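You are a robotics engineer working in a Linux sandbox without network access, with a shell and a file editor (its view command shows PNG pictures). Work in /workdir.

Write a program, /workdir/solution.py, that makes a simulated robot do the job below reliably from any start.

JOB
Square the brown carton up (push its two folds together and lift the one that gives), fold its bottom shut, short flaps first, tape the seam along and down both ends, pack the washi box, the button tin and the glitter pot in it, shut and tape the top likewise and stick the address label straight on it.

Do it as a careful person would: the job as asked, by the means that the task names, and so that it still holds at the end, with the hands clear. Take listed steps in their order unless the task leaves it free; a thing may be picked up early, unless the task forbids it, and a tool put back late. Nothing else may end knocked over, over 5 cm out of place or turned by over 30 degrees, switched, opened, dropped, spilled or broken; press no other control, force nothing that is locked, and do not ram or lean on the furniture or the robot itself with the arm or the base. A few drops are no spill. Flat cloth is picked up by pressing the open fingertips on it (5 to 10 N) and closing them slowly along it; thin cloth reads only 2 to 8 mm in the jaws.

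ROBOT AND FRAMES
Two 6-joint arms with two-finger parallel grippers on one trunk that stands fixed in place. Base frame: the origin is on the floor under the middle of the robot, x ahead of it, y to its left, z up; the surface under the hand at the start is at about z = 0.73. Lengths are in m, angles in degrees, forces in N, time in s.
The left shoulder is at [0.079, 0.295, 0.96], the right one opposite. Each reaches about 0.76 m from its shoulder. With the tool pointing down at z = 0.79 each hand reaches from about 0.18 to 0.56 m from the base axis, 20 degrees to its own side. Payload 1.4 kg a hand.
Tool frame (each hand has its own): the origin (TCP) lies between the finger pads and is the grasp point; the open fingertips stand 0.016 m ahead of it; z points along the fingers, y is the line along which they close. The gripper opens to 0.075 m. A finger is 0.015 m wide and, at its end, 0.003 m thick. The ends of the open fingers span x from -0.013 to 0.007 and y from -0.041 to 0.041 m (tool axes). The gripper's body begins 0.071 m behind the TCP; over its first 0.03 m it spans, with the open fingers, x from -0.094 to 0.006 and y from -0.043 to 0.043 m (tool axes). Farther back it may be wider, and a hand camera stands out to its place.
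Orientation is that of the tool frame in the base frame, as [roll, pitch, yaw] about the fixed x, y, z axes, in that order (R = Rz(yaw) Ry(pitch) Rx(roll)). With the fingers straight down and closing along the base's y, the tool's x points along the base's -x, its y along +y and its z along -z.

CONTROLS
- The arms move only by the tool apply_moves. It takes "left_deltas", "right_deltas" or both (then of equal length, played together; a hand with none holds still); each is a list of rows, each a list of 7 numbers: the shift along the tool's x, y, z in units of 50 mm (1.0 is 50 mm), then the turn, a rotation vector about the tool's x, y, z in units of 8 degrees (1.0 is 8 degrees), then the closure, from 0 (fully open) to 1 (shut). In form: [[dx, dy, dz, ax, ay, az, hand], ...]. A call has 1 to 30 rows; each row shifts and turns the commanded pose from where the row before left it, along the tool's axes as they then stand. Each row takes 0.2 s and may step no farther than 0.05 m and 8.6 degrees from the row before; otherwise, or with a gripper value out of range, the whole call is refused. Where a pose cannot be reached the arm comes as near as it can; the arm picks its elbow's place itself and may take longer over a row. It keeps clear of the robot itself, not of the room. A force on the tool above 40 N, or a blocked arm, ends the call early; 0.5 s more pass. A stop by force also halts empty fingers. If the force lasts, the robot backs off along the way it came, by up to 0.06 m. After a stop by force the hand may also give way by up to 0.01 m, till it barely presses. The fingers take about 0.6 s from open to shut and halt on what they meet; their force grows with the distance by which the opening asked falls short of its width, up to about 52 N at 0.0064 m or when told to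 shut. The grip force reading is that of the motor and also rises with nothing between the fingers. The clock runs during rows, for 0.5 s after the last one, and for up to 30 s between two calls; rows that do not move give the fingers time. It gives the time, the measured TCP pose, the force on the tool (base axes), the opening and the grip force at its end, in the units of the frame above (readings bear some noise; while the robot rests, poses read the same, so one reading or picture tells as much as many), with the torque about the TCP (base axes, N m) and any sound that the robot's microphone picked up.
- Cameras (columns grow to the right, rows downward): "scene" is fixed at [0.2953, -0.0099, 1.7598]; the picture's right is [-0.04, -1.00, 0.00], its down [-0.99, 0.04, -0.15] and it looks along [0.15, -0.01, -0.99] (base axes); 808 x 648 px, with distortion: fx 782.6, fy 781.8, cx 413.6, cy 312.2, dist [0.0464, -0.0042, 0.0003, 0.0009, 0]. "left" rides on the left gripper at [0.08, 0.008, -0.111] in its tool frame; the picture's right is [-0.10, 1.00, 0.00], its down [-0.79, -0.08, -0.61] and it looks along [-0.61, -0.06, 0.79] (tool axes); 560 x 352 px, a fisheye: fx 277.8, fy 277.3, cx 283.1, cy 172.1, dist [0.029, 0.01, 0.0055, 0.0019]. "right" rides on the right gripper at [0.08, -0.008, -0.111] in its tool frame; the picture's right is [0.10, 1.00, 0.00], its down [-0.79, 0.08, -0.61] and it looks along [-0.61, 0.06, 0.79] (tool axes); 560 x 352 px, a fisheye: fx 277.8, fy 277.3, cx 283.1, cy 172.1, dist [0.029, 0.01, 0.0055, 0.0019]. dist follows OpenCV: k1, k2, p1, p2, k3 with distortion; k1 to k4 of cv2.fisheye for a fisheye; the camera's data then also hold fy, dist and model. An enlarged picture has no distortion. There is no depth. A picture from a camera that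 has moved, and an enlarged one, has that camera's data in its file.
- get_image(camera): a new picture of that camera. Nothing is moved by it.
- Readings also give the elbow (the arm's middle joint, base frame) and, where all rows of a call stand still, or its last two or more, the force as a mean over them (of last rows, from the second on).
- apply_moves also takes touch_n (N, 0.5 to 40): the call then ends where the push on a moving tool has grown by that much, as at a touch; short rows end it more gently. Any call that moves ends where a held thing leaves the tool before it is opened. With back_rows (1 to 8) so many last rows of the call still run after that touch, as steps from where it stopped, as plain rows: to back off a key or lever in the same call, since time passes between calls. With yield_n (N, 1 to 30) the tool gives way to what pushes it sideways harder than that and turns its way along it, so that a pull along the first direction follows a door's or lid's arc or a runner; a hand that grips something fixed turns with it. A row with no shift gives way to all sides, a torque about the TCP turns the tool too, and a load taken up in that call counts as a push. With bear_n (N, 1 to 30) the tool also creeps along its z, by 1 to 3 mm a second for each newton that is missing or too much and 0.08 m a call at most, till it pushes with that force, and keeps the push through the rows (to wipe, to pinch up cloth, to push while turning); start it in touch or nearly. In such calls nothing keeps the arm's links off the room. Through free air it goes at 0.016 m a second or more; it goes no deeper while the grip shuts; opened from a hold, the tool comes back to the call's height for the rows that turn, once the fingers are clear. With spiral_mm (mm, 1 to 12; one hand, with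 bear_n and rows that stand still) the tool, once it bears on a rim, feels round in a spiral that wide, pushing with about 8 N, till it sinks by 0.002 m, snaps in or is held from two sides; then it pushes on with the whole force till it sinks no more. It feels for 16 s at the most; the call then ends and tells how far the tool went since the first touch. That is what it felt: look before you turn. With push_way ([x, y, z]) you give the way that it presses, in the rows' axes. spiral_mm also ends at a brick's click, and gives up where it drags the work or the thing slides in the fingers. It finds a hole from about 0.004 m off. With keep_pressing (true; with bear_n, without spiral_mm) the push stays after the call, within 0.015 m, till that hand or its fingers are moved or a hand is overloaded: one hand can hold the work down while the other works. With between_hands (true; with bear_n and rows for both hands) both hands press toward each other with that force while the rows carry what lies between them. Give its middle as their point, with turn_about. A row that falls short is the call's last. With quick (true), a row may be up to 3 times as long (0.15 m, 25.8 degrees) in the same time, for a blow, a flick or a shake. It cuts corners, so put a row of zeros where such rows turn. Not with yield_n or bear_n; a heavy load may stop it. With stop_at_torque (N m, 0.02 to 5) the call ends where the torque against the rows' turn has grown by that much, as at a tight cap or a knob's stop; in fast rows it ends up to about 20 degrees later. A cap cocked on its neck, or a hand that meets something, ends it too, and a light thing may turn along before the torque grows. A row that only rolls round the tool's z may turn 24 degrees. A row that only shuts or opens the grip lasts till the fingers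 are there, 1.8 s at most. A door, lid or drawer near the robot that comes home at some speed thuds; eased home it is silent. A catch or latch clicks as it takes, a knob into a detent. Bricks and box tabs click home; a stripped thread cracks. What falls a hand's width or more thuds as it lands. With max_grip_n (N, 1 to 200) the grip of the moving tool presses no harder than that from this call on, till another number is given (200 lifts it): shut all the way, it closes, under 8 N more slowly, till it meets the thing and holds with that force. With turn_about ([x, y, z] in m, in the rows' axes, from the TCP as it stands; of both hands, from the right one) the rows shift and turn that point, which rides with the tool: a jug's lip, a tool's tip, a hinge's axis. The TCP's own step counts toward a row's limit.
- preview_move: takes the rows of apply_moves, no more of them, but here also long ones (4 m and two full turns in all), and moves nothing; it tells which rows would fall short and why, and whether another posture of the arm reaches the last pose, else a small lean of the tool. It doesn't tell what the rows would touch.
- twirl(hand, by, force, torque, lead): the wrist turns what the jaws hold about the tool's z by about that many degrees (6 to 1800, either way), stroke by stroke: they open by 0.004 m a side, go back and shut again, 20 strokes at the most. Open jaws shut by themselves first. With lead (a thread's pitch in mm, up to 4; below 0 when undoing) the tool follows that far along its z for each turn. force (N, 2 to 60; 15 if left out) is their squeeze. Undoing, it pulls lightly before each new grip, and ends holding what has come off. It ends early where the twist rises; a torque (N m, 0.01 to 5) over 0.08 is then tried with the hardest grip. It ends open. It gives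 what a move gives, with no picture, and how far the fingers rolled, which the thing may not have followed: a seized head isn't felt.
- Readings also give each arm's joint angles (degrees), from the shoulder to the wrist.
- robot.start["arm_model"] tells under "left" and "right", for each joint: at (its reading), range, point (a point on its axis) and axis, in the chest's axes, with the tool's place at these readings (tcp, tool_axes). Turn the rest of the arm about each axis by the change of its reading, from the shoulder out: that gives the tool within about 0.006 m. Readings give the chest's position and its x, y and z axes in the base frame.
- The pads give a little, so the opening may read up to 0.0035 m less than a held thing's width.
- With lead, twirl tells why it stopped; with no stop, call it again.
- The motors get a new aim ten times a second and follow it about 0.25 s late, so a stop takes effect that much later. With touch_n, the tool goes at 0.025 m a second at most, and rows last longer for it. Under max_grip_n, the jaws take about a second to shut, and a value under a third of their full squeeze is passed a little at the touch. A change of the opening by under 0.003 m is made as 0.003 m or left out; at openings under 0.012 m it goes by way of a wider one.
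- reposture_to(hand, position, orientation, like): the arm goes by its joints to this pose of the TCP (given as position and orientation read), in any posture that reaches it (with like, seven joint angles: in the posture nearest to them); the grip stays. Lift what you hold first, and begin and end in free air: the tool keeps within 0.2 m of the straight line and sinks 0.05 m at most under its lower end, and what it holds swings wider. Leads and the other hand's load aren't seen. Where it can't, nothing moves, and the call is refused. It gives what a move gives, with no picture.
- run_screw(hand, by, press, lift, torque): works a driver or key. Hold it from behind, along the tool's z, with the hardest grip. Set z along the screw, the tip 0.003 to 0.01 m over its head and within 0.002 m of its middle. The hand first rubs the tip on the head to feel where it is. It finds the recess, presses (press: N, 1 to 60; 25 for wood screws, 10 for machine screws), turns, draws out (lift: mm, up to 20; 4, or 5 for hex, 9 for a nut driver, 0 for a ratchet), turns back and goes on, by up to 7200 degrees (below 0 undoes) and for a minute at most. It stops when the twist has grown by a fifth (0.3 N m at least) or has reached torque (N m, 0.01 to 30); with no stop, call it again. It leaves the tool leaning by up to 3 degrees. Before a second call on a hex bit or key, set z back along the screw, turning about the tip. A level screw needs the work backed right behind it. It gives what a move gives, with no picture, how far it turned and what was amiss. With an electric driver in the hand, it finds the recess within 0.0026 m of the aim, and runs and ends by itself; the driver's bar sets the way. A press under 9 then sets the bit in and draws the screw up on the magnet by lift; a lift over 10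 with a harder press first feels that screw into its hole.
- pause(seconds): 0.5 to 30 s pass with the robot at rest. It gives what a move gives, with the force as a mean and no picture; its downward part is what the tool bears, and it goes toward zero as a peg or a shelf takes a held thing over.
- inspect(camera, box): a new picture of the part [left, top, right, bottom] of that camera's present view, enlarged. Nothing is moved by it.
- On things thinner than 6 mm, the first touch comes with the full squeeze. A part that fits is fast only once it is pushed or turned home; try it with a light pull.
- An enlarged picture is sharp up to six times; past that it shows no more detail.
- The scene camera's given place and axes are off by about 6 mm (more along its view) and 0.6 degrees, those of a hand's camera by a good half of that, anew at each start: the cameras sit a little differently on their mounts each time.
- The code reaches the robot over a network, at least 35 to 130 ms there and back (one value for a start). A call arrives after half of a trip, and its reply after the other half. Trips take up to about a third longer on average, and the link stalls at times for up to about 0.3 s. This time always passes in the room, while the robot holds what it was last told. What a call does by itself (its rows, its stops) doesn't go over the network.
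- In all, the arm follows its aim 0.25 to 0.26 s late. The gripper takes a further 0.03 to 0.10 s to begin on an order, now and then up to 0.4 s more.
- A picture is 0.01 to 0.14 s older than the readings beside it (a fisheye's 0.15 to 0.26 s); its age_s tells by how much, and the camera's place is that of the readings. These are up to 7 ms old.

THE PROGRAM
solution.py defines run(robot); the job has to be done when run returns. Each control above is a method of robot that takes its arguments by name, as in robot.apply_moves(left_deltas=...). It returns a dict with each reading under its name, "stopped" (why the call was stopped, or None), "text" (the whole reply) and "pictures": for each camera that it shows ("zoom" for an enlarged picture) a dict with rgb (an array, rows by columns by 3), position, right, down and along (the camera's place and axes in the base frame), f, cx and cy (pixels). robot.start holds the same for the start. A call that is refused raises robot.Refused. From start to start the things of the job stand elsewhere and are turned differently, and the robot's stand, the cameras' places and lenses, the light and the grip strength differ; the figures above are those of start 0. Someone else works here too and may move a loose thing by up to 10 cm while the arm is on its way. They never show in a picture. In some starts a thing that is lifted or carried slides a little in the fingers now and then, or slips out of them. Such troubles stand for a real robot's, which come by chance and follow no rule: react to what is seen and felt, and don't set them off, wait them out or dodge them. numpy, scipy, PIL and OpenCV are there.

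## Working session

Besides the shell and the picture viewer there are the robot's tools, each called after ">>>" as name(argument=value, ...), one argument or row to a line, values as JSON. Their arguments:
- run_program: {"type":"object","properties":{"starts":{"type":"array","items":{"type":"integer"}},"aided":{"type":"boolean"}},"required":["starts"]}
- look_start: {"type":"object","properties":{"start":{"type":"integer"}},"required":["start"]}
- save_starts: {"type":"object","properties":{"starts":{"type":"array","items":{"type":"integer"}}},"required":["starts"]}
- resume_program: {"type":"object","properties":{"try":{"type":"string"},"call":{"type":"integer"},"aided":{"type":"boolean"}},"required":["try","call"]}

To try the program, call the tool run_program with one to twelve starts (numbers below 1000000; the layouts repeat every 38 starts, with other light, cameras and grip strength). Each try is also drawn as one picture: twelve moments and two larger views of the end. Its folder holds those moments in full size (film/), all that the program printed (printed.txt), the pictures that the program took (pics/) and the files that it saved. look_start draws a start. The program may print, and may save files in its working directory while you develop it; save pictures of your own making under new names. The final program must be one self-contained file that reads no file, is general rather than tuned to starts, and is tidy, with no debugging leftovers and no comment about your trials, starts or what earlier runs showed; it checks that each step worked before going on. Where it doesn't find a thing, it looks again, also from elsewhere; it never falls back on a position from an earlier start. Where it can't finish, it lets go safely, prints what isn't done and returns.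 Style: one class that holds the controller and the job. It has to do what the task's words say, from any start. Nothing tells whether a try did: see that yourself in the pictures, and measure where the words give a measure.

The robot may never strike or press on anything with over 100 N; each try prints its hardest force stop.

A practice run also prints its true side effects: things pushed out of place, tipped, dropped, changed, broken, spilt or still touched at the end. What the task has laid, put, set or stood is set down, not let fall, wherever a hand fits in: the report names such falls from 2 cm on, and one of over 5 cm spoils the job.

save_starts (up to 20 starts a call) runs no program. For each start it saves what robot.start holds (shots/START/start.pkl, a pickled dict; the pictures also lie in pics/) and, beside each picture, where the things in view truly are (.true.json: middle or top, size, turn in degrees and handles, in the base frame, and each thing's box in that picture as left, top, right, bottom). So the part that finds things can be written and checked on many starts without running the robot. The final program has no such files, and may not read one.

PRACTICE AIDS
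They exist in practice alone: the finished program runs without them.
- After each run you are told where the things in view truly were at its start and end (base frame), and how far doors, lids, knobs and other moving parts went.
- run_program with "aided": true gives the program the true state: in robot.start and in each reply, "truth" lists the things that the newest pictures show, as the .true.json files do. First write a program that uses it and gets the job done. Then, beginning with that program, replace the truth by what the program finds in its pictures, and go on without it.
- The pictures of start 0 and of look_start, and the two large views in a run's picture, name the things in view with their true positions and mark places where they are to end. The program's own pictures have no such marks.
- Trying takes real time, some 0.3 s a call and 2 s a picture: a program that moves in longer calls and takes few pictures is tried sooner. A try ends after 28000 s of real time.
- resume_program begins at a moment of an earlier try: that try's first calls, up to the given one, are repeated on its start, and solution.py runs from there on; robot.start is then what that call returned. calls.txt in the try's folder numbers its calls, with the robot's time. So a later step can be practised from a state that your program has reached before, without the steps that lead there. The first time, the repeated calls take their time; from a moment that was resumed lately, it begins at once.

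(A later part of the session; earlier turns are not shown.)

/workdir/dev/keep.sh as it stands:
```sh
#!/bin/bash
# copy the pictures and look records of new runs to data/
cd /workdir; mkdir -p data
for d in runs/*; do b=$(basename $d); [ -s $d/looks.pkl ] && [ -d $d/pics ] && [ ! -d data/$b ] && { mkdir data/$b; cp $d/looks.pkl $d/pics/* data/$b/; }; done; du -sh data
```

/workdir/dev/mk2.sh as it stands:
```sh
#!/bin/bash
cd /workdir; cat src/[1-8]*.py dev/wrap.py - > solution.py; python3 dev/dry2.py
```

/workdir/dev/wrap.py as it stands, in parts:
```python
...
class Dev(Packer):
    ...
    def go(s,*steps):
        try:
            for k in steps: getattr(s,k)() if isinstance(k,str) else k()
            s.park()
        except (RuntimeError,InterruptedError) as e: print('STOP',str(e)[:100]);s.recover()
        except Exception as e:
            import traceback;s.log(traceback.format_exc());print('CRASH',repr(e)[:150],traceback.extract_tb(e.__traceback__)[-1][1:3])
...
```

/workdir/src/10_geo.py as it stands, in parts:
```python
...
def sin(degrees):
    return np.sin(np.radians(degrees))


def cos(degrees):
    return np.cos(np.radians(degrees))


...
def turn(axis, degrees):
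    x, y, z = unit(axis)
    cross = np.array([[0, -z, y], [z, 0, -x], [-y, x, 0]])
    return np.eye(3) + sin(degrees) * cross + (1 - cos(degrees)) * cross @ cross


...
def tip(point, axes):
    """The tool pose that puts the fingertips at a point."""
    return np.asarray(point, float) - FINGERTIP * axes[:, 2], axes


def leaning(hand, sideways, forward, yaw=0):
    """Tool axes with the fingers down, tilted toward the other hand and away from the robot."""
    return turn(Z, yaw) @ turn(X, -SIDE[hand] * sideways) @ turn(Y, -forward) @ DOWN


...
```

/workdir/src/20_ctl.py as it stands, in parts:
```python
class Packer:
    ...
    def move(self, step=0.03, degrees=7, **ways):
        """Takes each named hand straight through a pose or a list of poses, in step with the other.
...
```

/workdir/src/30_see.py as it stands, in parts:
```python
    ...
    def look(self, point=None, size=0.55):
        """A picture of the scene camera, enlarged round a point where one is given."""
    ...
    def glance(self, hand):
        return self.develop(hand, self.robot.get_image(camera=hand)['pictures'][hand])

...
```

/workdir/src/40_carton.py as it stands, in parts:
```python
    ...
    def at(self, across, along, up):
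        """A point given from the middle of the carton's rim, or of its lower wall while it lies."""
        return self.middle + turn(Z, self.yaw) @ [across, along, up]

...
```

>>> run_program(
  starts=[0,9,15],
  aided=true,
)

```text
start 0: the program ran to its end; ended at 344 s after 170 calls; force stops 3, the hardest at 72 N; side effects: none; picture: runs/091_start0/film.png
truly, at the start (base frame, m): brown carton middle [0.472, -0.069, 0.732], turned -83.0 degrees; washi box middle [0.386, 0.161, 0.75], turned -55.0 degrees; brown carton inside top [0.43, -0.075, 0.813], turned -83.0 degrees; button tin middle [0.426, 0.249, 0.752], turned -42.0 degrees; glitter pot middle [0.481, 0.178, 0.761], turned -52.0 degrees; address label middle [0.546, 0.285, 0.811], turned -52.0 degrees; brown carton left bottom flap middle [0.384, -0.05, 0.738], turned to 0.0 degrees (shut 90.0, open 0.0); brown carton front bottom flap middle [0.384, -0.081, 0.732], turned to 0.0 degrees (shut 90.0, open 0.0); brown carton left wall middle [0.468, -0.04, 0.738], turned to 2.0 degrees (shut 90.0, open 0.0); card mat middle [0.489, 0.241, 0.733], turned -52.0 degrees; brown carton back bottom flap middle [0.404, -0.239, 0.741], turned to 0.0 degrees (shut 90.0, open 0.0); brown carton back wall middle [0.492, -0.228, 0.741], turned to 178.0 degrees (shut 90.0, open 0.0); label feeder middle [0.566, 0.301, 0.773], turned -52.0 degrees; brown carton left top flap middle [0.553, -0.029, 0.738], turned to 0.0 degrees (shut 90.0, open 0.0); brown carton front top flap middle [0.56, -0.058, 0.732], turned to 0.0 degrees (shut 90.0, open 0.0); brown carton back top flap middle [0.581, -0.217, 0.741], turned to 0.0 degrees (shut 90.0, open 0.0)
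truly, at the end (base frame, m): brown carton middle [0.353, -0.163, 0.859], turned -81.0 degrees; washi box middle [0.386, 0.161, 0.75], turned -55.0 degrees; brown carton inside top [0.434, -0.151, 0.901], turned -81.0 degrees; button tin middle [0.426, 0.249, 0.752], turned -42.0 degrees; glitter pot middle [0.481, 0.178, 0.761], turned -52.0 degrees; address label middle [0.546, 0.285, 0.811], turned -52.0 degrees; card mat middle [0.489, 0.241, 0.733], turned -52.0 degrees; brown carton left wall middle [0.417, -0.038, 0.859], turned to 91.1 degrees (shut 90.0, open 0.0); label feeder middle [0.566, 0.301, 0.773], turned -52.0 degrees; brown carton left bottom flap middle [0.424, -0.078, 0.906], turned to 86.3 degrees (shut 90.0, open 0.0)
truly, parts that move: brown carton left bottom flap turns from 90 (shut) to 0 (open) degrees: 0 at the start, 0 to 121.5 on the way, 86.3 at the end; brown carton front bottom flap turns from 90 (shut) to 0 (open) degrees: 0 at the start, 0 to 90.3 on the way, 51.7 at the end; brown carton left wall turns from 90 (shut) to 0 (open) degrees: 2 at the start, 2 to 135 on the way, 91.1 at the end; brown carton back bottom flap turns from 90 (shut) to 0 (open) degrees: 0 at the start, -15.1 to 41.8 on the way, 20.3 at the end; brown carton back wall turns from 90 (shut) to 0 (open) degrees: 178 at the start, 45 to 178 on the way, 88.9 at the end; brown carton left top flap turns from 90 (shut) to 0 (open) degrees: 0 at the start, 0 to 1.9 on the way, 1.4 at the end; brown carton front top flap turns from 90 (shut) to 0 (open) degrees: 0 at the start, -1.1 to 8.2 on the way, 1 at the end; brown carton back top flap turns from 90 (shut) to 0 (open) degrees: 0 at the start, -3.8 to 12.4 on the way, 4.8 at the end
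STOP folding the long flaps did not work

start 9: the program ran to its end; ended at 411 s after 198 calls; force stops 0; side effects: swap carton left bottom is still touched; picture: runs/091_start9/film.png
truly, at the start (base frame, m): brown carton middle [0.483, -0.172, 0.732], turned -89.0 degrees; washi box middle [0.441, 0.184, 0.75], turned -113.0 degrees; brown carton inside top [0.441, -0.172, 0.813], turned -89.0 degrees; button tin middle [0.536, 0.198, 0.752], turned -100.0 degrees; glitter pot middle [0.505, 0.113, 0.761], turned -110.0 degrees; address label middle [0.631, 0.116, 0.811], turned -110.0 degrees; brown carton left bottom flap middle [0.398, -0.142, 0.738], turned to 0.0 degrees (shut 90.0, open 0.0); brown carton front bottom flap middle [0.395, -0.172, 0.732], turned to 0.0 degrees (shut 90.0, open 0.0); brown carton left wall middle [0.483, -0.142, 0.738], turned to 2.0 degrees (shut 90.0, open 0.0); brown carton back bottom flap middle [0.396, -0.332, 0.741], turned to 0.0 degrees (shut 90.0, open 0.0); card mat middle [0.563, 0.14, 0.733], turned -110.0 degrees; brown carton left top flap middle [0.568, -0.141, 0.738], turned to 0.0 degrees (shut 90.0, open 0.0); brown carton back wall middle [0.485, -0.332, 0.741], turned to 178.0 degrees (shut 90.0, open 0.0); brown carton front top flap middle [0.572, -0.171, 0.732], turned to 0.0 degrees (shut 90.0, open 0.0); label feeder middle [0.655, 0.107, 0.773], turned -110.0 degrees; brown carton back top flap middle [0.574, -0.331, 0.741], turned to 0.0 degrees (shut 90.0, open 0.0)
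truly, at the end (base frame, m): brown carton middle [0.301, -0.063, 0.797], turned 83.0 degrees; washi box middle [0.434, 0.198, 0.75], turned -117.0 degrees; brown carton inside top [0.21, -0.052, 0.796], turned 83.0 degrees; button tin middle [0.536, 0.2, 0.752], turned -100.0 degrees; glitter pot middle [0.479, 0.192, 0.761], turned -95.0 degrees; address label middle [0.631, 0.119, 0.811], turned -110.0 degrees; brown carton right bottom flap middle [0.243, 0.128, 0.811], turned to -2.5 degrees (shut 90.0, open 0.0); brown carton back bottom flap middle [0.19, 0.082, 0.802], turned to 5.4 degrees (shut 90.0, open 0.0); brown carton right wall middle [0.278, 0.106, 0.737], turned to 38.2 degrees (shut 90.0, open 0.0); brown carton front bottom flap middle [0.263, -0.042, 0.874], turned to -0.7 degrees (shut 90.0, open 0.0); brown carton back wall middle [0.225, 0.06, 0.723], turned to 141.8 degrees (shut 90.0, open 0.0); brown carton left bottom flap middle [0.212, -0.088, 0.857], turned to 1.5 degrees (shut 90.0, open 0.0); brown carton right top flap middle [0.314, 0.084, 0.663], turned to 1.4 degrees (shut 90.0, open 0.0)
truly, parts that move: brown carton left bottom flap turns from 90 (shut) to 0 (open) degrees: 0 at the start, 0 to 10.9 on the way, 1.5 at the end; brown carton front bottom flap turns from 90 (shut) to 0 (open) degrees: 0 at the start, -10.3 to 0 on the way, -0.7 at the end; brown carton left wall turns from 90 (shut) to 0 (open) degrees: 2 at the start, 2 to 95.4 on the way, 38.2 at the end; brown carton back bottom flap turns from 90 (shut) to 0 (open) degrees: 0 at the start, -15.2 to 18.5 on the way, 5.4 at the end; brown carton left top flap turns from 90 (shut) to 0 (open) degrees: 0 at the start, -3.2 to 0 on the way, -1.1 at the end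; brown carton back wall turns from 90 (shut) to 0 (open) degrees: 178 at the start, 84.7 to 178 on the way, 141.8 at the end; brown carton front top flap turns from 90 (shut) to 0 (open) degrees: 0 at the start, -106.4 to 0.6 on the way, -62.5 at the end; brown carton back top flap turns from 90 (shut) to 0 (open) degrees: 0 at the start, -9.6 to 13.3 on the way, 0.5 at the end
STOP folding the short flaps did not work

start 15: the program ran to its end; ended at 1112 s after 614 calls; force stops 0; side effects: swap tin was dropped, not set down; picture: runs/091_start15/film.png
truly, at the start (base frame, m): brown carton middle [0.434, -0.145, 0.732], turned -90.0 degrees; washi box middle [0.461, 0.101, 0.75], turned -81.0 degrees; brown carton inside top [0.391, -0.145, 0.813], turned -90.0 degrees; button tin middle [0.535, 0.163, 0.752], turned -68.0 degrees; glitter pot middle [0.553, 0.075, 0.761], turned -78.0 degrees; address label middle [0.658, 0.143, 0.811], turned -78.0 degrees; brown carton left bottom flap middle [0.349, -0.115, 0.738], turned to 0.0 degrees (shut 90.0, open 0.0); brown carton front bottom flap middle [0.345, -0.145, 0.732], turned to 0.0 degrees (shut 90.0, open 0.0); brown carton back bottom flap middle [0.345, -0.305, 0.741], turned to 0.0 degrees (shut 90.0, open 0.0); brown carton left wall middle [0.434, -0.115, 0.738], turned to 2.0 degrees (shut 90.0, open 0.0); brown carton right bottom flap middle [0.349, -0.335, 0.735], turned to -0.0 degrees (shut 90.0, open 0.0); brown carton back wall middle [0.434, -0.305, 0.741], turned to 178.0 degrees (shut 90.0, open 0.0); brown carton right wall middle [0.434, -0.335, 0.735], turned to 2.0 degrees (shut 90.0, open 0.0); brown carton left top flap middle [0.518, -0.115, 0.738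], turned to 0.0 degrees (shut 90.0, open 0.0); brown carton front top flap middle [0.522, -0.145, 0.732], turned to 0.0 degrees (shut 90.0, open 0.0); brown carton back top flap middle [0.522, -0.305, 0.741], turned to 0.0 degrees (shut 90.0, open 0.0)
truly, at the end (base frame, m): brown carton middle [0.253, -0.662, 0.78], turned 150.0 degrees; washi box middle [0.397, -0.15, 0.744], turned -180.0 degrees; glitter pot middle [0.324, -0.579, 0.754], turned -23.0 degrees; address label middle [0.658, 0.143, 0.811], turned -78.0 degrees; brown carton right top flap middle [0.199, -0.535, 0.865], turned to 1.0 degrees (shut 90.0, open 0.0); brown carton back top flap middle [0.337, -0.521, 0.869], turned to -0.1 degrees (shut 90.0, open 0.0); brown carton left top flap middle [0.392, -0.648, 0.865], turned to -0.0 degrees (shut 90.0, open 0.0); brown carton back wall middle [0.337, -0.521, 0.78], turned to 89.6 degrees (shut 90.0, open 0.0); brown carton back bottom flap middle [0.317, -0.556, 0.732], turned to 90.2 degrees (shut 90.0, open 0.0); brown carton front top flap middle [0.254, -0.661, 0.869], turned to 0.8 degrees (shut 90.0, open 0.0); brown carton left wall middle [0.392, -0.648, 0.78], turned to 90.4 degrees (shut 90.0, open 0.0); brown carton left bottom flap middle [0.357, -0.627, 0.736], turned to 89.9 degrees (shut 90.0, open 0.0); red tape gun middle [0.395, -0.763, 0.759], turned 44.0 degrees; pink baby t-shirt middle [0.66, -0.766, 0.752], its own corners (two of the hem, then the upper outer ends) [[0.707, -0.793, 0.732], [0.647, -0.823, 0.732], [0.612, -0.795, 0.731], [0.739, -0.699, 0.731]], the middle of its top edge [0.631, -0.773, 0.76], 28% lying open
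truly, parts that move: brown carton left bottom flap turns from 90 (shut) to 0 (open) degrees: 0 at the start, 0 to 120.3 on the way, 89.9 at the end; brown carton front bottom flap turns from 90 (shut) to 0 (open) degrees: 0 at the start, -1.5 to 90.3 on the way, 90.2 at the end; brown carton back bottom flap turns from 90 (shut) to 0 (open) degrees: 0 at the start, -17.8 to 90.3 on the way, 90.2 at the end; brown carton left wall turns from 90 (shut) to 0 (open) degrees: 2 at the start, 2 to 135 on the way, 90.4 at the end; brown carton right bottom flap turns from 90 (shut) to 0 (open) degrees: -0 at the start, -0 to 120.7 on the way, 89.9 at the end; brown carton back wall turns from 90 (shut) to 0 (open) degrees: 178 at the start, 45 to 178 on the way, 89.6 at the end; brown carton right wall turns from 90 (shut) to 0 (open) degrees: 2 at the start, 2 to 135 on the way, 90.4 at the end; brown carton left top flap turns from 90 (shut) to 0 (open) degrees: 0 at the start, 0 to 0.1 on the way, -0 at the end
STOP a pose was out of reach
```

```bash
cd /workdir && dev/keep.sh; cat dev/lg2; dev/drops 091; dev/sm 091_start0 "^ (carton|trouble|recover|wall)|stopped|out of" 150 | tail -42
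```

```text
1.1G	data
#!/bin/bash
# dev/lg2 RUN FROM TO [width]
cd /workdir; sed 's/\[ */[/g; s/  */ /g; s/-999/?/g; s/^ //' runs/$1/log.txt | awk -v a=$2 -v b=$3 '$1~/^[0-9]+$/{p=($1>=a&&$1<=b)} p' | cut -c1-${4:-125}
== 091_start0

DROP at right [420 -638 803] 29; trouble moving the tape dropped;153 300 fold_long:mo l [331 -112 981] e [-1 0 -1] [0 1 1] F [-3 2 -2] o 0 m;153 300 fold_long:mo r [522 -83 939] e [35 9 54] [6 -17 4] F [-4 -4 10] o 0; trouble folding the long flaps stopped in row 10 (right hand): the force o;159 317 fold_long:mo l [323 -112 981] e [-1 -1 -1] [0 1 1] F [-2 2 -3] o 0 ;159 317 fold_long:mo r [517 -84 939] e [39 8 54] [5

== 091_start15

DROP at right [423 -569 848] 29; trouble taping dropped;
DROP at right [431 -543 853] 29; trouble taping dropped;
DROP at right [340 -636 756] 29; trouble moving the tape dropped; None true [303 -660 759] 28.0 0;
DROP at right [430 -570 848] 29; trouble taping dropped;
DROP at right [362 -144 769] 52;
DROP at right [253 -570 959] 58;
DROP at right [411 -201 912] 43;

== 091_start9

DROP at right [433 -637 755] 29; trouble moving the tape dropped; None true [391 -648 759] 25.0 0; trouble standing the carton up a pose was out of reach;152 288 slide:sw l [797 350 901] e [-12 -9 26] [3 3 -1] F [9 1 -1] o 0 m 2 ;152 288 slide:sw r [786 -61 906] e [27 -95 28] [-4 0 -6] F [-28 -9 7] o 0 m; trouble folding the short flaps stopped in row 8 (right hand): the arm was;158 309 slide:sw l [790 348 920] e [-1

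 wall 89 B [0,0,0,7] T [0,0,0,0] [0.46,-0.142,0.905] -92.0 87
 wall 89 B [0,0,0,2] T [0,0,0,0] [0.462,-0.142,0.901] -91.0 90
 carton B [459 -142] -1 88 [0 2 0 2] err [-2 0] 1.0
 wall 89 B [0,0,0,2] T [0,0,2,0] [0.462,-0.142,0.901] -91.0 90
 wall 89 B [122,120,0,2] T [0,0,2,0] [0.463,-0.143,0.901] -92.0 90
 wall 89 B [71,70,0,2] T [0,0,2,1] [0.465,-0.143,0.901] -91.0 90
 carton B [465 -144] -1 89 [68 70 -2 6] err [1 0] 0.5
 wall 89 B [71,70,0,2] T [0,0,0,1] [0.465,-0.143,0.901] -91.0 90
 wall 89 B [104,116,0,2] T [0,0,0,2] [0.465,-0.143,0.901] -91.0 90
 wall 91 B [102,115,37,2] T [0,0,-1,7] [0.475,-0.149,0.901] -92.0 90
 wall 91 B [84,88,37,2] T [0,0,-1,7] [0.475,-0.149,0.901] -92.0 90
 wall 91 B [84,88,38,8] T [0,0,0,2] [0.468,-0.15,0.901] -95.0 90
 wall 92 B [90,90,90,6] T [0,0,5,2] [0.455,-0.146,0.901] -101.0 90
 wall 92 B [90,90,90,25] T [0,0,8,-3] [0.45,-0.145,0.901] -101.0 90
 wall 91 B [86,88,53,18] T [0,0,2,-1] [0.427,-0.142,0.901] -104.0 90
 carton B [424 -140] -14 93 [90 90 90 18] err [-4 2] 0.1
 wall 91 B [86,88,52,18] T [0,0,-1,-1] [0.432,-0.144,0.901] -104.0 90
 wall 91 B [86,88,52,18] T [0,0,-1,-1] [0.469,-0.151,0.901] -81.0 90
 carton B [466 -149] 10 90 [90 90 50 18] err [-3 2] 0.7
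 wall 91 B [86,88,52,18] T [0,0,-1,1] [0.469,-0.151,0.901] -81.0 90
153 300 fold_long:mo l [331 -112 981] e [-1 0 -1] [0 1 1] F [-3 2 -2] o 0 m 37 stopped in row 10 (right hand): the force on the tool passed its limit 
153 300 fold_long:mo r [522 -83 939] e [35 9 54] [6 -17 4] F [-4 -4 10] o 0 m 31 stopped in row 10 (right hand): the force on the tool passed its limi
 wall 92 B [90,90,90,19] T [2,0,-1,12] [0.53,-0.141,0.91] -81.0 102
 trouble folding the long flaps stopped in row 10 (right hand): the force on the tool passed its limit
 recover
 wall 91 B [86,88,52,19] T [2,0,1,4] [0.461,-0.15,0.901] -81.0 90
 carton B [457 -149] 9 92 [90 90 90 18] err [-3 0] 0.2
159 317 fold_long:mo l [323 -112 981] e [-1 -1 -1] [0 1 1] F [-2 2 -3] o 0 m 39 stopped in row 10 (right hand): the force on the tool passed its limit
159 317 fold_long:mo r [517 -84 939] e [39 8 54] [5 -18 3] F [-5 -3 14] o 2 m 29 stopped in row 10 (right hand): the force on the tool passed its limi
 wall 92 B [90,90,90,20] T [2,0,-1,12] [0.523,-0.141,0.911] -81.0 104
 trouble folding the long flaps stopped in row 10 (right hand): the force on the tool passed its limit
 recover
 wall 91 B [86,88,52,20] T [1,0,1,5] [0.447,-0.15,0.901] -82.0 90
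 carton B [443 -149] 9 92 [90 90 90 18] err [-4 1] 0.5
165 334 fold_long:mo l [310 -112 988] e [0 -2 6] [0 1 1] F [-1 2 -3] o 0 m 40 stopped in row 10 (right hand): the force on the tool passed its limit a
165 334 fold_long:mo r [501 -84 941] e [37 9 56] [5 -18 4] F [-2 -3 13] o 0 m 29 stopped in row 10 (right hand): the force on the tool passed its limi
 wall 92 B [90,90,90,42] T [2,0,-1,12] [0.507,-0.141,0.911] -81.0 104
 trouble folding the long flaps stopped in row 10 (right hand): the force on the tool passed its limit
 recover
 wall 91 B [86,88,52,20] T [1,0,1,5] [0.434,-0.151,0.901] -81.0 90
 carton B [431 -150] 9 91 [90 90 90 22] err [-2 0] 0.7
 recover
```

View /workdir/runs/091_start0/film.png

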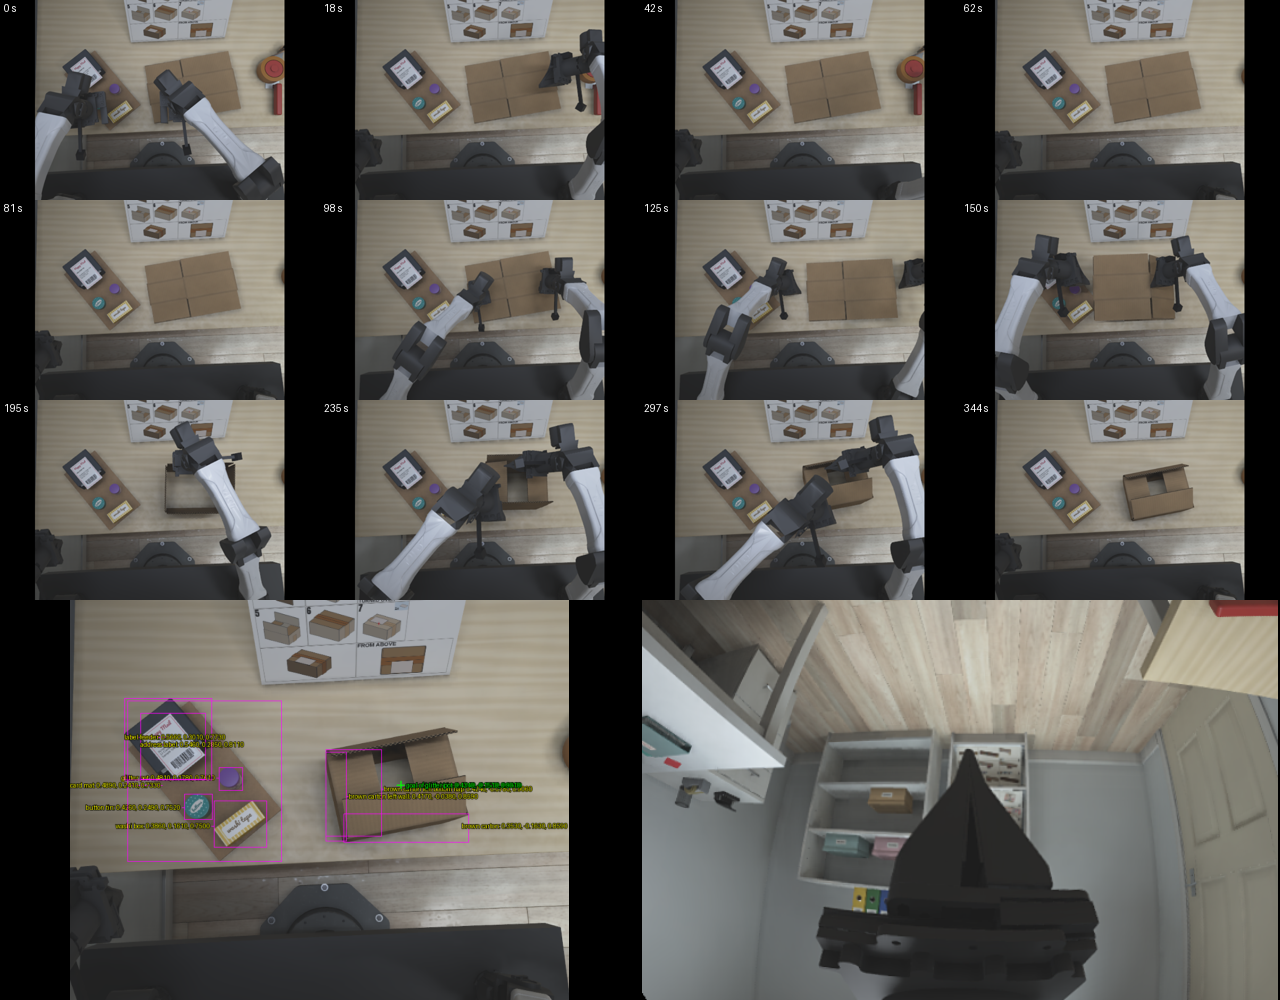

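```bash
cd /workdir && dev/lg2 091_start0 122 140 120; grep -n "fold_long" runs/085_start0/log.txt | head -1
```

```text
122 210 fold_shor:sw l [458 28 1000] e [-3 4 -3] [1 0 -1] F [-6 2 -3] o 0 m 27 
122 210 fold_shor:sw r [456 -314 1001] e [0 -5 -1] [-1 0 -1] F [-5 2 -3] o 0 m 10 
wall 89 B [0,0,0,2] T [0,0,2,0] [0.462,-0.142,0.901] -91.0 90
123 210 fold_shor:mo l [456 6 956] e [-5 3 0] [0 1 -1] F [0 1 1] o 0 m 38 
123 210 fold_shor:mo r [448 -288 955] e [-8 -1 -1] [0 2 0] F [6 -3 0] o 0 m 24 
124 211 fold_shor:tr l [462 2 957] e [2 -2 0] [0 -1 0] F [0 1 2] o 0 m 39 
124 211 fold_shor:tr r [459 -289 957] e [3 -1 1] [0 -1 0] F [-3 0 0] o 0 m 25 
125 216 fold_shor:th l [466 -84 870] e [6 -7 2] [-1 -1 1] F [6 -5 2] o 0 m 53 
125 216 fold_shor:th r [463 -202 874] e [5 6 6] [1 -1 -1] F [-1 1 5] o 0 m 52 
wall 89 B [122,120,0,2] T [0,0,2,0] [0.463,-0.143,0.901] -92.0 90
126 pause 5
127 225 fold_shor:th l [468 -77 1023] e [8 -5 3] [-1 -2 1] F [-6 5 -5] o 0 m 6 
127 225 fold_shor:th r [469 -210 1021] e [11 2 1] [0 -2 -1] F [-6 0 -2] o 0 m 18 
wall 89 B [71,70,0,2] T [0,0,2,1] [0.465,-0.143,0.901] -91.0 90
128 229 park:sw l [278 284 1040] e [-1 -5 0] [-1 1 0] F [1 0 2] o 0 m 25 
128 229 park:sw r [12 -591 1038] e [4 5 -2] [1 -1 0] F [0 -2 3] o 0 m 32 
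129 inspect scene [272, 85, 759, 499]
carton B [465 -144] -1 89 [68 70 -2 6] err [1 0] 0.5
130 235 fold_long:sw l [331 -82 1037] e [2 1 -1] [0 -1 -1] F [-5 5 -3] o 0 m 16 
130 235 fold_long:sw r [497 -93 1024] e [2 -1 -3] [-1 -1 1] F [-6 0 -2] o 0 m 16 
wall 89 B [71,70,0,2] T [0,0,0,1] [0.465,-0.143,0.901] -91.0 90
131 236 fold_long:tr l [331 -84 1038] e [1 -2 0] [0 0 0] F [-6 4 -5] o 0 m 16 
131 236 fold_long:tr r [497 -92 1027] e [1 1 0] [0 0 0] F [-5 2 -2] o 0 m 16 
132 239 fold_long:mo l [338 -83 981] e [-2 0 -1] [1 1 1] F [3 -2 2] o 0 m 29 
132 239 fold_long:mo r [492 -91 893] e [-4 2 8] [2 2 0] F [-2 0 6] o 0 m 16 
wall 89 B [104,116,0,2] T [0,0,0,2] [0.465,-0.143,0.901] -91.0 90
133 242 fold_long:mo l [415 -90 950] e [-7 -5 10] [-2 2 0] F [-8 3 3] o 0 m 15 
wall 91 B [102,115,37,2] T [0,0,-1,7] [0.475,-0.149,0.901] -92.0 90
134 244 fold_long:mo r [510 -145 1030] e [5 0 3] [0 0 -1] F [-6 2 -2] o 0 m 17 
wall 91 B [84,88,37,2] T [0,0,-1,7] [0.475,-0.149,0.901] -92.0 90
135 247 fold_long:sw r [549 -114 1037] e [-3 1 0] [1 2 -1] F [-7 -2 -3] o 0 m 21 
136 249 fold_long:mo r [566 -119 962] e [5 -3 -4] [0 0 0] F [8 -1 2] o 0 m 44 
wall 91 B [84,88,38,8] T [0,0,0,2] [0.468,-0.15,0.901] -95.0 90
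137 252 fold_long:mo l [428 -89 903] e [-12 -4 -2] [-1 4 -2] F [0 2 11] o 0 m 66 
137 252 fold_long:mo r [555 -118 965] e [3 -2 -2] [0 -1 0] F [-2 -2 -2] o 0 m 45 
wall 92 B [90,90,90,6] T [0,0,5,2] [0.455,-0.146,0.901] -101.0 90
138 255 fold_long:mo r [539 -117 912] e [48 -2 7] [-1 -11 -2] F [8 -1 7] o 0 m 41 
wall 92 B [90,90,90,25] T [0,0,8,-3] [0.45,-0.145,0.901] -101.0 90
139 pause 10
140 267 fold_long:mo l [429 -91 1003] e [7 -6 6] [-1 -1 2] F [-5 3 -1] o 0 m 33 
140 267 fold_long:mo r [518 -113 1007] e [4 2 -3] [0 -1 1] F [0 -1 -2] o 0 m 41 
wall 91 B [86,88,53,18] T [0,0,2,-1] [0.427,-0.142,0.901] -104.0 90
172:115 209 fold_long:sw l [ 323  -69 1035] e [-2  4 -3] [ 1 -1  0] F [-5  3 -3] o 0 m 23 
```

```bash
cd /workdir && dev/sm 091_start9 "^ (carton|trouble|recover|wall)|stopped|out of|stand_up" 130 | head -60
```

```text
 wall 2 B [0,?,0,0] T [0,?,0,0] [0.441,-0.172,0.813] -89.0 0
 carton L [480 -186] 1 2 [0 0 0 0] err [-3 -14] -0.4
 wall 2 B [0,0,0,0] T [0,0,0,0] [0.441,-0.172,0.813] -89.0 0
 trouble moving the tape gun dropped
 recover
 carton L [480 -175] 0 7 [0 0 0 0] err [-3 -3] -0.5
 wall 2 B [0,0,0,0] T [0,0,0,0] [0.441,-0.172,0.813] -90.0 0
 wall 2 B [0,0,0,0] T [0,0,0,0] [0.442,-0.172,0.813] -90.0 0
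 wall 2 B [0,0,0,0] T [0,0,0,0] [0.442,-0.172,0.813] -89.0 0
 wall 2 B [0,0,0,0] T [0,0,0,0] [0.442,-0.172,0.813] -90.0 0
 wall 2 B [0,0,0,0] T [0,0,0,0] [0.439,-0.17,0.813] -89.0 0
 carton L [478 -173] 1 7 [0 0 0 0] err [-3 -3] -0.3
 wall 2 B [0,0,0,0] T [0,0,0,0] [0.44,-0.157,0.814] -89.0 0
 wall 45 B [0,0,0,0] T [0,0,0,0] [0.442,-0.157,0.815] -88.0 1
 wall 95 B [0,0,0,0] T [0,0,0,0] [0.441,-0.159,0.816] -89.0 1
 wall 94 B [0,0,0,0] T [0,0,0,0] [0.44,-0.157,0.813] -89.0 0
 wall 91 B [0,0,0,0] T [0,0,0,0] [0.432,-0.052,0.814] -98.0 0
 wall 44 B [0,0,0,0] T [0,0,0,0] [0.432,-0.052,0.813] -98.0 0
 carton L [452 -180] -7 118 [0 0 0 0] err [-22 -122] 0.7
112 182 stand_up:sw r [315 -90 973] e [-2 -4 -4] [1 1 0] F [-1 0 1] o 75 m 29 
113 184 stand_up:mo r [314 -91 881] e [-4 -5 -2] [-1 1 0] F [-1 0 2] o 75 m 29 
114 184 stand_up:tr r [317 -85 880] e [0 2 -3] [1 0 0] F [0 -4 2] o 75 m 28 
115 186 stand_up:mo r [381 -96 877] e [-1 -2 0] [0 -1 -1] F [-2 -3 1] o 75 m 34 
 wall 45 B [0,0,0,0] T [0,0,0,0] [0.446,-0.059,0.814] -97.0 0
116 190 stand_up:gr r [385 -96 882] e [3 -1 5] [1 -3 -2] F [-1 -3 1] o 3 m 34 
 wall 36 B [0,0,0,-15] T [-3,0,0,0] [0.459,-0.052,0.835] -100.0 9
117 197 stand_up:mo r [504 -165 974] e [-38 4 31] [1 0 -1] F [-7 -2 -2] o 3 m 4 
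 wall 55 B [0,0,0,4] T [-1,0,1,0] [0.456,-0.141,0.904] -92.0 88
118 198 stand_up:mo r [553 -167 961] e [11 2 17] [1 -5 -1] F [-6 -2 14] o 3 m 4 
 wall 58 B [0,-7,0,18] T [-1,0,0,13] [0.501,-0.151,0.904] -92.0 98
119 200 stand_up:gr r [553 -168 965] e [11 1 22] [1 -5 -1] F [-8 -3 -3] o 37 m 4 right hand out of reach, approached as far as the
 wall 58 B [0,-1,0,3] T [-1,0,0,1] [0.475,-0.149,0.903] -91.0 92
 trouble standing the carton up a pose was out of reach
 recover
 wall 58 B [0,-1,0,3] T [-1,0,0,1] [0.471,-0.149,0.901] -92.0 90
 carton B [453 -194] -3 59 [-2 0 0 2] err [-18 -45] -0.5
 wall 58 B [0,-1,0,3] T [-1,-1,0,1] [0.471,-0.149,0.901] -92.0 90
 wall 16 B [1,-1,-1,2] T [-1,-1,0,-9] [0.435,-0.101,0.9] -43.0 91
 wall 36 B [1,-1,-1,3] T [-1,-1,0,-10] [0.43,-0.167,0.901] -22.0 90
 carton B [438 -232] -76 125 [6 -2 2 6] err [8 -65] 36.0
 wall 37 B [1,-1,-1,3] T [-1,-1,0,-10] [0.43,-0.172,0.901] -21.0 90
 wall 37 B [1,-1,-1,3] T [-1,-1,0,-10] [0.441,-0.131,0.901] 0.0 90
 carton B [602 -44] -90 55 [68 2 30 -2] err [160 87] 0.4
 wall 38 B [1,-1,-1,3] T [-1,-1,0,0] [0.433,-0.124,0.901] 8.0 90
 wall 38 B [1,-1,-1,3] T [-1,-1,0,0] [0.432,-0.123,0.901] 9.0 90
 wall 38 B [1,-1,-1,3] T [-1,-1,0,0] [0.429,-0.122,0.901] 9.0 90
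 wall 38 B [1,-1,-1,3] T [-1,-1,0,0] [0.423,-0.105,0.902] 14.0 94
 wall 38 B [1,-1,-1,3] T [-1,-1,0,0] [0.407,-0.147,0.901] 24.0 90
 carton B [983 256] -15 90 [0 0 0 0] err [575 403] 51.0
152 288 slide:sw l [797 350 901] e [-12 -9 26] [3 3 -1] F [9 1 -1] o 0 m 2 stopped in row 8 (right hand): the arm was blocked (upp
152 288 slide:sw r [786 -61 906] e [27 -95 28] [-4 0 -6] F [-28 -9 7] o 0 m 2 stopped in row 8 (right hand): the arm was blocked (
 wall 38 B [1,-1,-10,3] T [-1,-1,0,1] [0.366,-0.107,0.9] 37.0 86
 trouble folding the short flaps stopped in row 8 (right hand): the arm was blocked (upper arm on somet
 recover
 wall 38 B [1,-1,-1,3] T [-1,-1,0,0] [0.382,-0.115,0.901] 36.0 89
 carton B [983 256] -15 90 [0 0 0 0] err [558 361] 39.3
 wall 38 B [1,-1,-1,3] T [-1,-1,-12,0] [0.382,-0.115,0.901] 36.0 89
158 309 slide:sw l [790 348 920] e [-19 -11 45] [5 4 -1] F [8 2 0] o 0 m 2 stopped in row 6 (right hand): the arm was blocked (upp
158 309 slide:sw r [796 -135 911] e [37 -169 33] [-8 4 -11] F [8 1 -2] o 0 m 2 stopped in row 6 (right hand): the arm was blocked 
 wall 38 B [1,-1,-1,3] T [-1,1,-27,0] [0.402,-0.092,0.9] 32.0 87
```

```bash
cd /workdir && dev/lg2 091_start9 84 111 120; ls runs/091_start9/film runs/091_start9/pics | head -60
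```

```text
84 124 plant:sh l [479 -42 733] e [3 0 0] [0 0 0] F [-5 1 2] o 0 m 57 
85 124 plant:sh l [479 -42 731] e [3 -1 1] [0 -1 0] F [0 0 2] o 0 m 57 
86 125 plant:sh l [478 -44 730] e [2 -2 3] [-1 0 0] F [-6 4 7] o 0 m 56 
87 126 plant:sh l [477 -45 730] e [1 -3 6] [-2 0 0] F [-4 4 9] o 0 m 56 
88 127 plant:sh r [479 -459 744] e [-2 1 3] [0 1 0] F [0 0 1] o 0 m 7 
89 128 plant:sh r [479 -459 741] e [-2 1 3] [0 1 0] F [0 0 3] o 0 m 7 
90 128 plant:sh r [478 -459 738] e [-3 1 3] [0 1 0] F [-1 0 2] o 0 m 8 
91 129 plant:sh r [478 -459 735] e [-3 1 3] [0 1 0] F [-5 2 2] o 0 m 8 
92 130 plant:sh r [477 -459 731] e [-3 1 2] [0 1 0] F [0 0 2] o 0 m 8 
93 131 plant:sh r [478 -459 729] e [-3 1 3] [0 1 0] F [-7 4 3] o 0 m 8 
94 132 plant:sh r [478 -458 729] e [-3 2 6] [0 1 0] F [-6 3 7] o 0 m 8 
95 132 plant:sh r [478 -457 728] e [-3 3 8] [1 1 0] F [-7 2 9] o 0 m 8 
96 134 catch_fol:mo r [485 -468 742] e [4 2 1] [0 -1 0] F [-6 4 2] o 0 m 3 
97 134 catch_fol:sh r [475 -461 739] e [-6 4 -1] [1 1 0] F [6 -4 -2] o 0 m 5 
98 135 catch_fol:tr r [483 -464 740] e [2 1 0] [0 0 0] F [5 -2 -1] o 0 m 5 
99 136 catch_fol:sh r [482 -460 739] e [1 0 -1] [1 0 0] F [8 -5 -2] o 0 m 7 
100 137 catch_fol:tr r [481 -459 739] e [0 1 -1] [0 0 0] F [9 -4 -3] o 0 m 8 
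101 140 catch_fol:sh r [481 -428 737] e [1 -24 -3] [-5 -1 2] F [5 -12 2] o 0 m 23 
wall 2 B [0,0,0,0] T [0,0,0,0] [0.44,-0.157,0.814] -89.0 0
102 145 raise_fol:mo l [476 -46 730] e [-1 -2 6] [-2 1 0] F [-7 11 10] o 0 m 55 
102 145 raise_fol:mo r [487 -383 845] e [7 -2 -3] [-1 -2 0] F [0 -4 -2] o 0 m 7 
wall 45 B [0,0,0,0] T [0,0,0,0] [0.442,-0.157,0.815] -88.0 1
103 148 square_up:mo r [481 -258 893] e [2 -4 -1] [-1 0 0] F [6 -2 8] o 0 m 20 
wall 95 B [0,0,0,0] T [0,0,0,0] [0.441,-0.159,0.816] -89.0 1
104 150 square_up:mo l [485 69 947] e [9 -2 -2] [-1 -1 1] F [0 0 -2] o 0 m 31 
wall 94 B [0,0,0,0] T [0,0,0,0] [0.44,-0.157,0.813] -89.0 0
105 153 square_up:mo r [478 -171 843] e [0 -16 -5] [-4 0 0] F [-1 -1 2] o 0 m 38 
wall 91 B [0,0,0,0] T [0,0,0,0] [0.432,-0.052,0.814] -98.0 0
106 pause 15
107 171 square_up:mo r [484 -271 890] e [4 -8 -4] [-3 -1 -1] F [-6 2 -1] o 0 m 19 
wall 44 B [0,0,0,0] T [0,0,0,0] [0.432,-0.052,0.813] -98.0 0
108 172 square_up:mo r [484 -276 946] e [5 -2 1] [-1 -1 0] F [-6 2 -1] o 0 m 6 
109 177 park:sw l [281 286 1041] e [1 -3 1] [-1 0 0] F [1 -1 2] o 0 m 25 
109 177 park:sw r [12 -593 1039] e [5 2 -1] [1 0 1] F [-1 -2 3] o 0 m 32 
110 inspect scene [173, 150, 720, 615]
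111 inspect scene [90, 132, 634, 595]
carton L [452 -180] -7 118 [0 0 0 0] err [-22 -122] 0.7
runs/091_start9/film:
00_0s.png
01_23s.png
02_40s.png
03_63s.png
04_90s.png
05_106s.png
06_134s.png
07_169s.png
08_220s.png
09_274s.png
10_327s.png
11_411s.png

runs/091_start9/pics:
000_left.json
000_left.png
000_right.json
000_right.png
000_scene.json
000_scene.png
002_scene.json
002_scene.png
003_zoom.json
003_zoom.png
004_zoom.json
004_zoom.png
006_zoom.json
006_zoom.png
009_zoom.json
009_zoom.png
013_zoom.json
013_zoom.png
015_zoom.json
015_zoom.png
018_zoom.json
018_zoom.png
019_zoom.json
019_zoom.png
020_zoom.json
020_zoom.png
021_zoom.json
021_zoom.png
026_right.json
026_right.png
032_right.json
032_right.png
038_right.json
038_right.png
057_right.json
057_right.png
062_right.json
062_right.png
067_right.json
067_right.png
070_zoom.json
070_zoom.png
093_zoom.json
093_zoom.png
134_zoom.json
```

View /workdir/runs/091_start9/film.png

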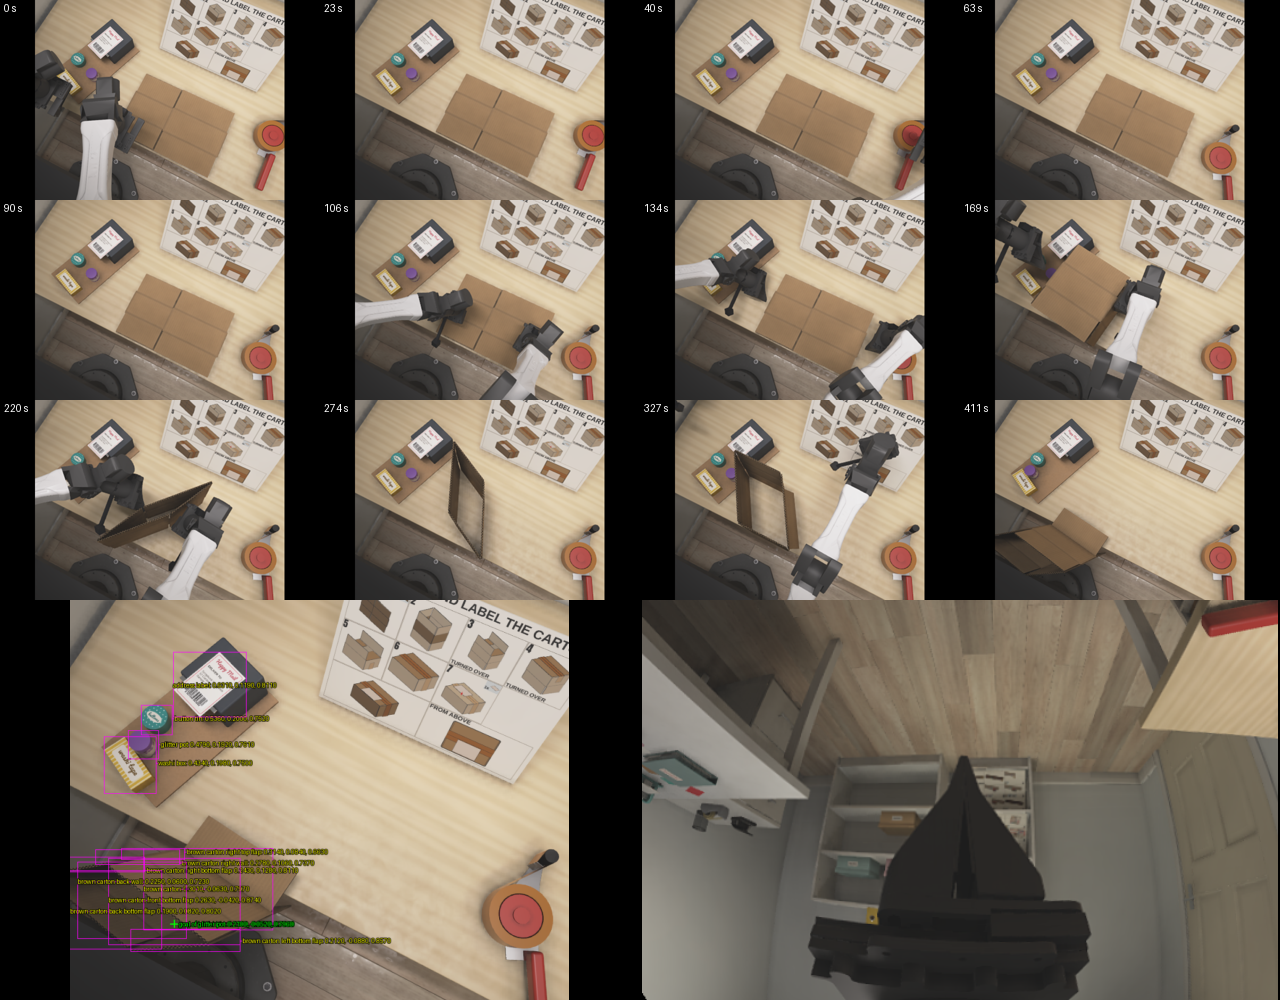

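```bash
cd /workdir && n=$(grep -n "turn_over" runs/091_start15/log.txt | head -1 | cut -d: -f1); sed 's/\[ */[/g; s/  */ /g; s/-999/?/g' runs/091_start15/log.txt | tail -n +$n | grep -E "^ (carton|trouble|recover|thing|packed|DROP)|stopped|out of" | cut -c1-150
```

```text
 carton T [426 -350] 4 90 [0 -2 0 0] err [1 -5] -0.6
 thing washi scene [460 99] 0.88 err [-1 -2 0] -1 
 thing glitte scene [554 72] 0.61 err [1 -3 0] 
 thing button scene [533 159] 0.72 err [-2 -4 0] 
 carton T [426 -351] 5 90 [0 0 0 0] err [1 -5] -0.1
 thing washi fishe [461 98] 0.95 err [0 -3 0] -2 
 DROP at right [362 -144 769] 52
 recover
 thing washi fishe [427 -438] 0.97 err [41 -294 8] -5 
 packed washi box True
 thing glitte scene [553 71] 0.61 err [0 -4 0] 
 thing button scene [533 160] 0.74 err [-2 -3 0] 
 carton T [292 -599] 58 90 [0 0 0 0] err [0 -7] -0.9
 thing button fishe [528 167] 0.68 err [-7 4 0] 
 carton T [292 -600] 58 90 [0 0 0 0] err [0 -7] -0.5
 thing button fishe [378 -160] 0.99 err [-3 -3 -28] 
 carton T [291 -600] 58 90 [0 0 0 0] err [-2 -7] -1.4
 thing button fishe [378 -159] 0.99 err [-3 -2 -28] 
 DROP at right [253 -570 959] 58
 recover
 thing button fishe [276 -589] -0.03 err [3 -6 2] 6
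 packed button tin True
 thing glitte scene [554 71] 0.62 err [1 -4 0] 
 carton T [292 -599] 58 90 [0 0 0 0] err [0 -7] -0.4
 thing glitte fishe [557 81] 0.55 err [4 6 0] 
 carton T [291 -600] 58 90 [0 0 0 0] err [-1 -7] -0.5
 thing glitte fishe [368 -131] 0.9 err [-13 11 -28] 
 carton T [292 -600] 58 90 [0 0 0 0] err [-1 -7] -0.6
 thing glitte fishe [370 -135] 0.97 err [-11 7 -28] 
 DROP at right [411 -201 912] 43
 recover
 thing glitte fishe None -0.23 err None 89
 packed glitter pot False
 thing glitte scene [477 -191] 0.43 err [-2 -9 4] 89
 carton T [292 -599] 58 90 [0 0 0 0] err [0 -7] -0.2
 thing glitte fishe [485 -191] 0.48 err [6 -9 4] 89
 thing glitte fishe [323 -589] 0.68 err [-1 -10 9] 89
 packed glitter pot True
 carton T [295 -599] 60 90 [0 0 0 0] err [0 -7] -0.6
610 1108 slide:sw l [220 -460 847] e [59 14 27] [6 -6 1] F [-2 9 3] o 0 m 2 left hand out of reach, approached as far as the arm can:row 25 (row 25: t
610 1108 slide:sw r [408 -682 920] e [-15 -9 11] [-2 2 -3] F [-4 10 -2] o 0 m 9 left hand out of reach, approached as far as the arm can:row 25 (row 2
 recover
611 1109 recover:li l [221 -459 862] e [1 1 -85] [1 0 0] F [4 -10 -1] o 0 m 2 left hand out of reach, approached as far as the arm can:row 1 (row 1: t
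611 1109 recover:li r [411 -683 939] e [2 -1 -81] [0 4 5] F [0 -1 -1] o 0 m 4 left hand out of reach, approached as far as the arm can:row 1 (row 1: t
612 1110 recover:li l [221 -459 862] e [0 1 -100] [2 0 0] F [3 -11 -3] o 0 m 2 left hand out of reach, approached as far as the arm can:row 1 (row 1: 
612 1110 recover:li r [408 -681 965] e [-3 2 -74] [0 6 5] F [0 -1 -1] o 0 m 10 left hand out of reach, approached as far as the arm can:row 1 (row 1: 
613 1111 recover:li l [221 -459 865] e [0 0 -97] [2 0 0] F [3 -11 -2] o 0 m 3 left hand out of reach, approached as far as the arm can:row 1 (row 1: t
613 1111 recover:li r [407 -681 990] e [0 0 -75] [0 5 5] F [3 -7 1] o 0 m 8 left hand out of reach, approached as far as the arm can:row 1 (row 1: the
614 1112 recover:li l [221 -459 866] e [0 0 -99] [2 0 0] F [1 -4 -4] o 0 m 2 left hand out of reach, approached as far as the arm can:row 1 (row 1: th
614 1112 recover:li r [407 -680 1016] e [-1 2 -74] [1 5 5] F [2 -7 2] o 0 m 5 left hand out of reach, approached as far as the arm can:row 1 (row 1: t
```

View /workdir/runs/091_start15/film.png

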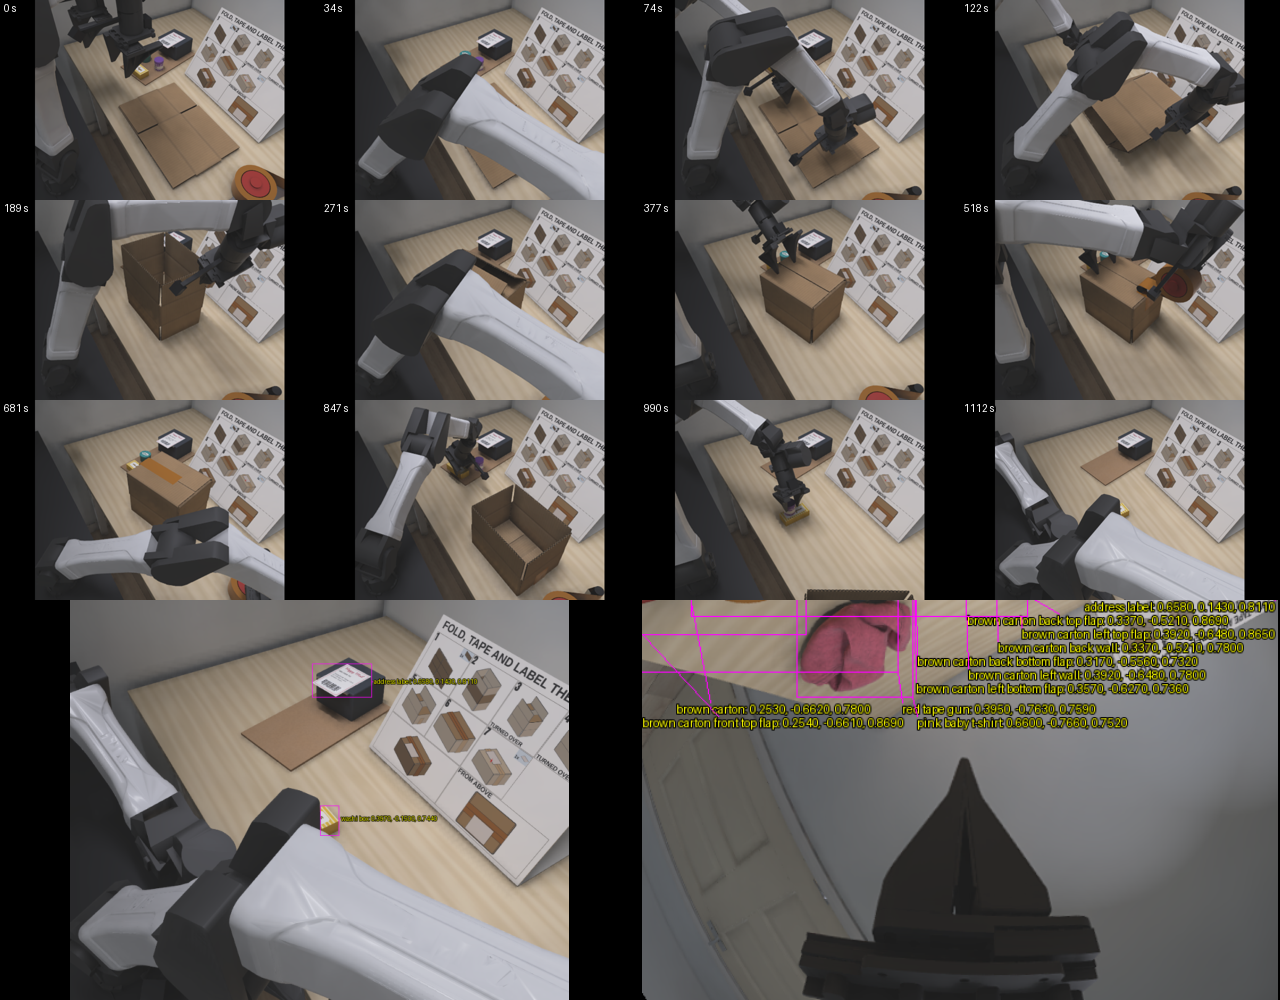

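```bash
cd /workdir && cat > tmp/a.py <<'E'
def run(robot):
    b=Dev(robot,'091_start0',137);s=b
    def far(angle, radius=0.06, force=0):
        axes = leaning('right', 35, np.interp(angle, [20, 90], [24, 10]), s.yaw)
        return (*tip(s.at(0.086 - radius * sin(angle), 0.03, radius * cos(angle)), axes), force * turn(Z, s.yaw) @ [-cos(angle), 0, -sin(angle)])
    def f():
        for a,F in((15,1),(35,3),(50,4),(70,5),(92,8)):
            s.move(0.012,right=far(a,force=F))
            if a in(35,70): s.look(s.at(.04,.03,.04),.25);s.glance('left');s.glance('right')
    b.go(f)
E
dev/mk2.sh < tmp/a.py | tail -2
```

```text
dry ok 6 calls 10 s
```

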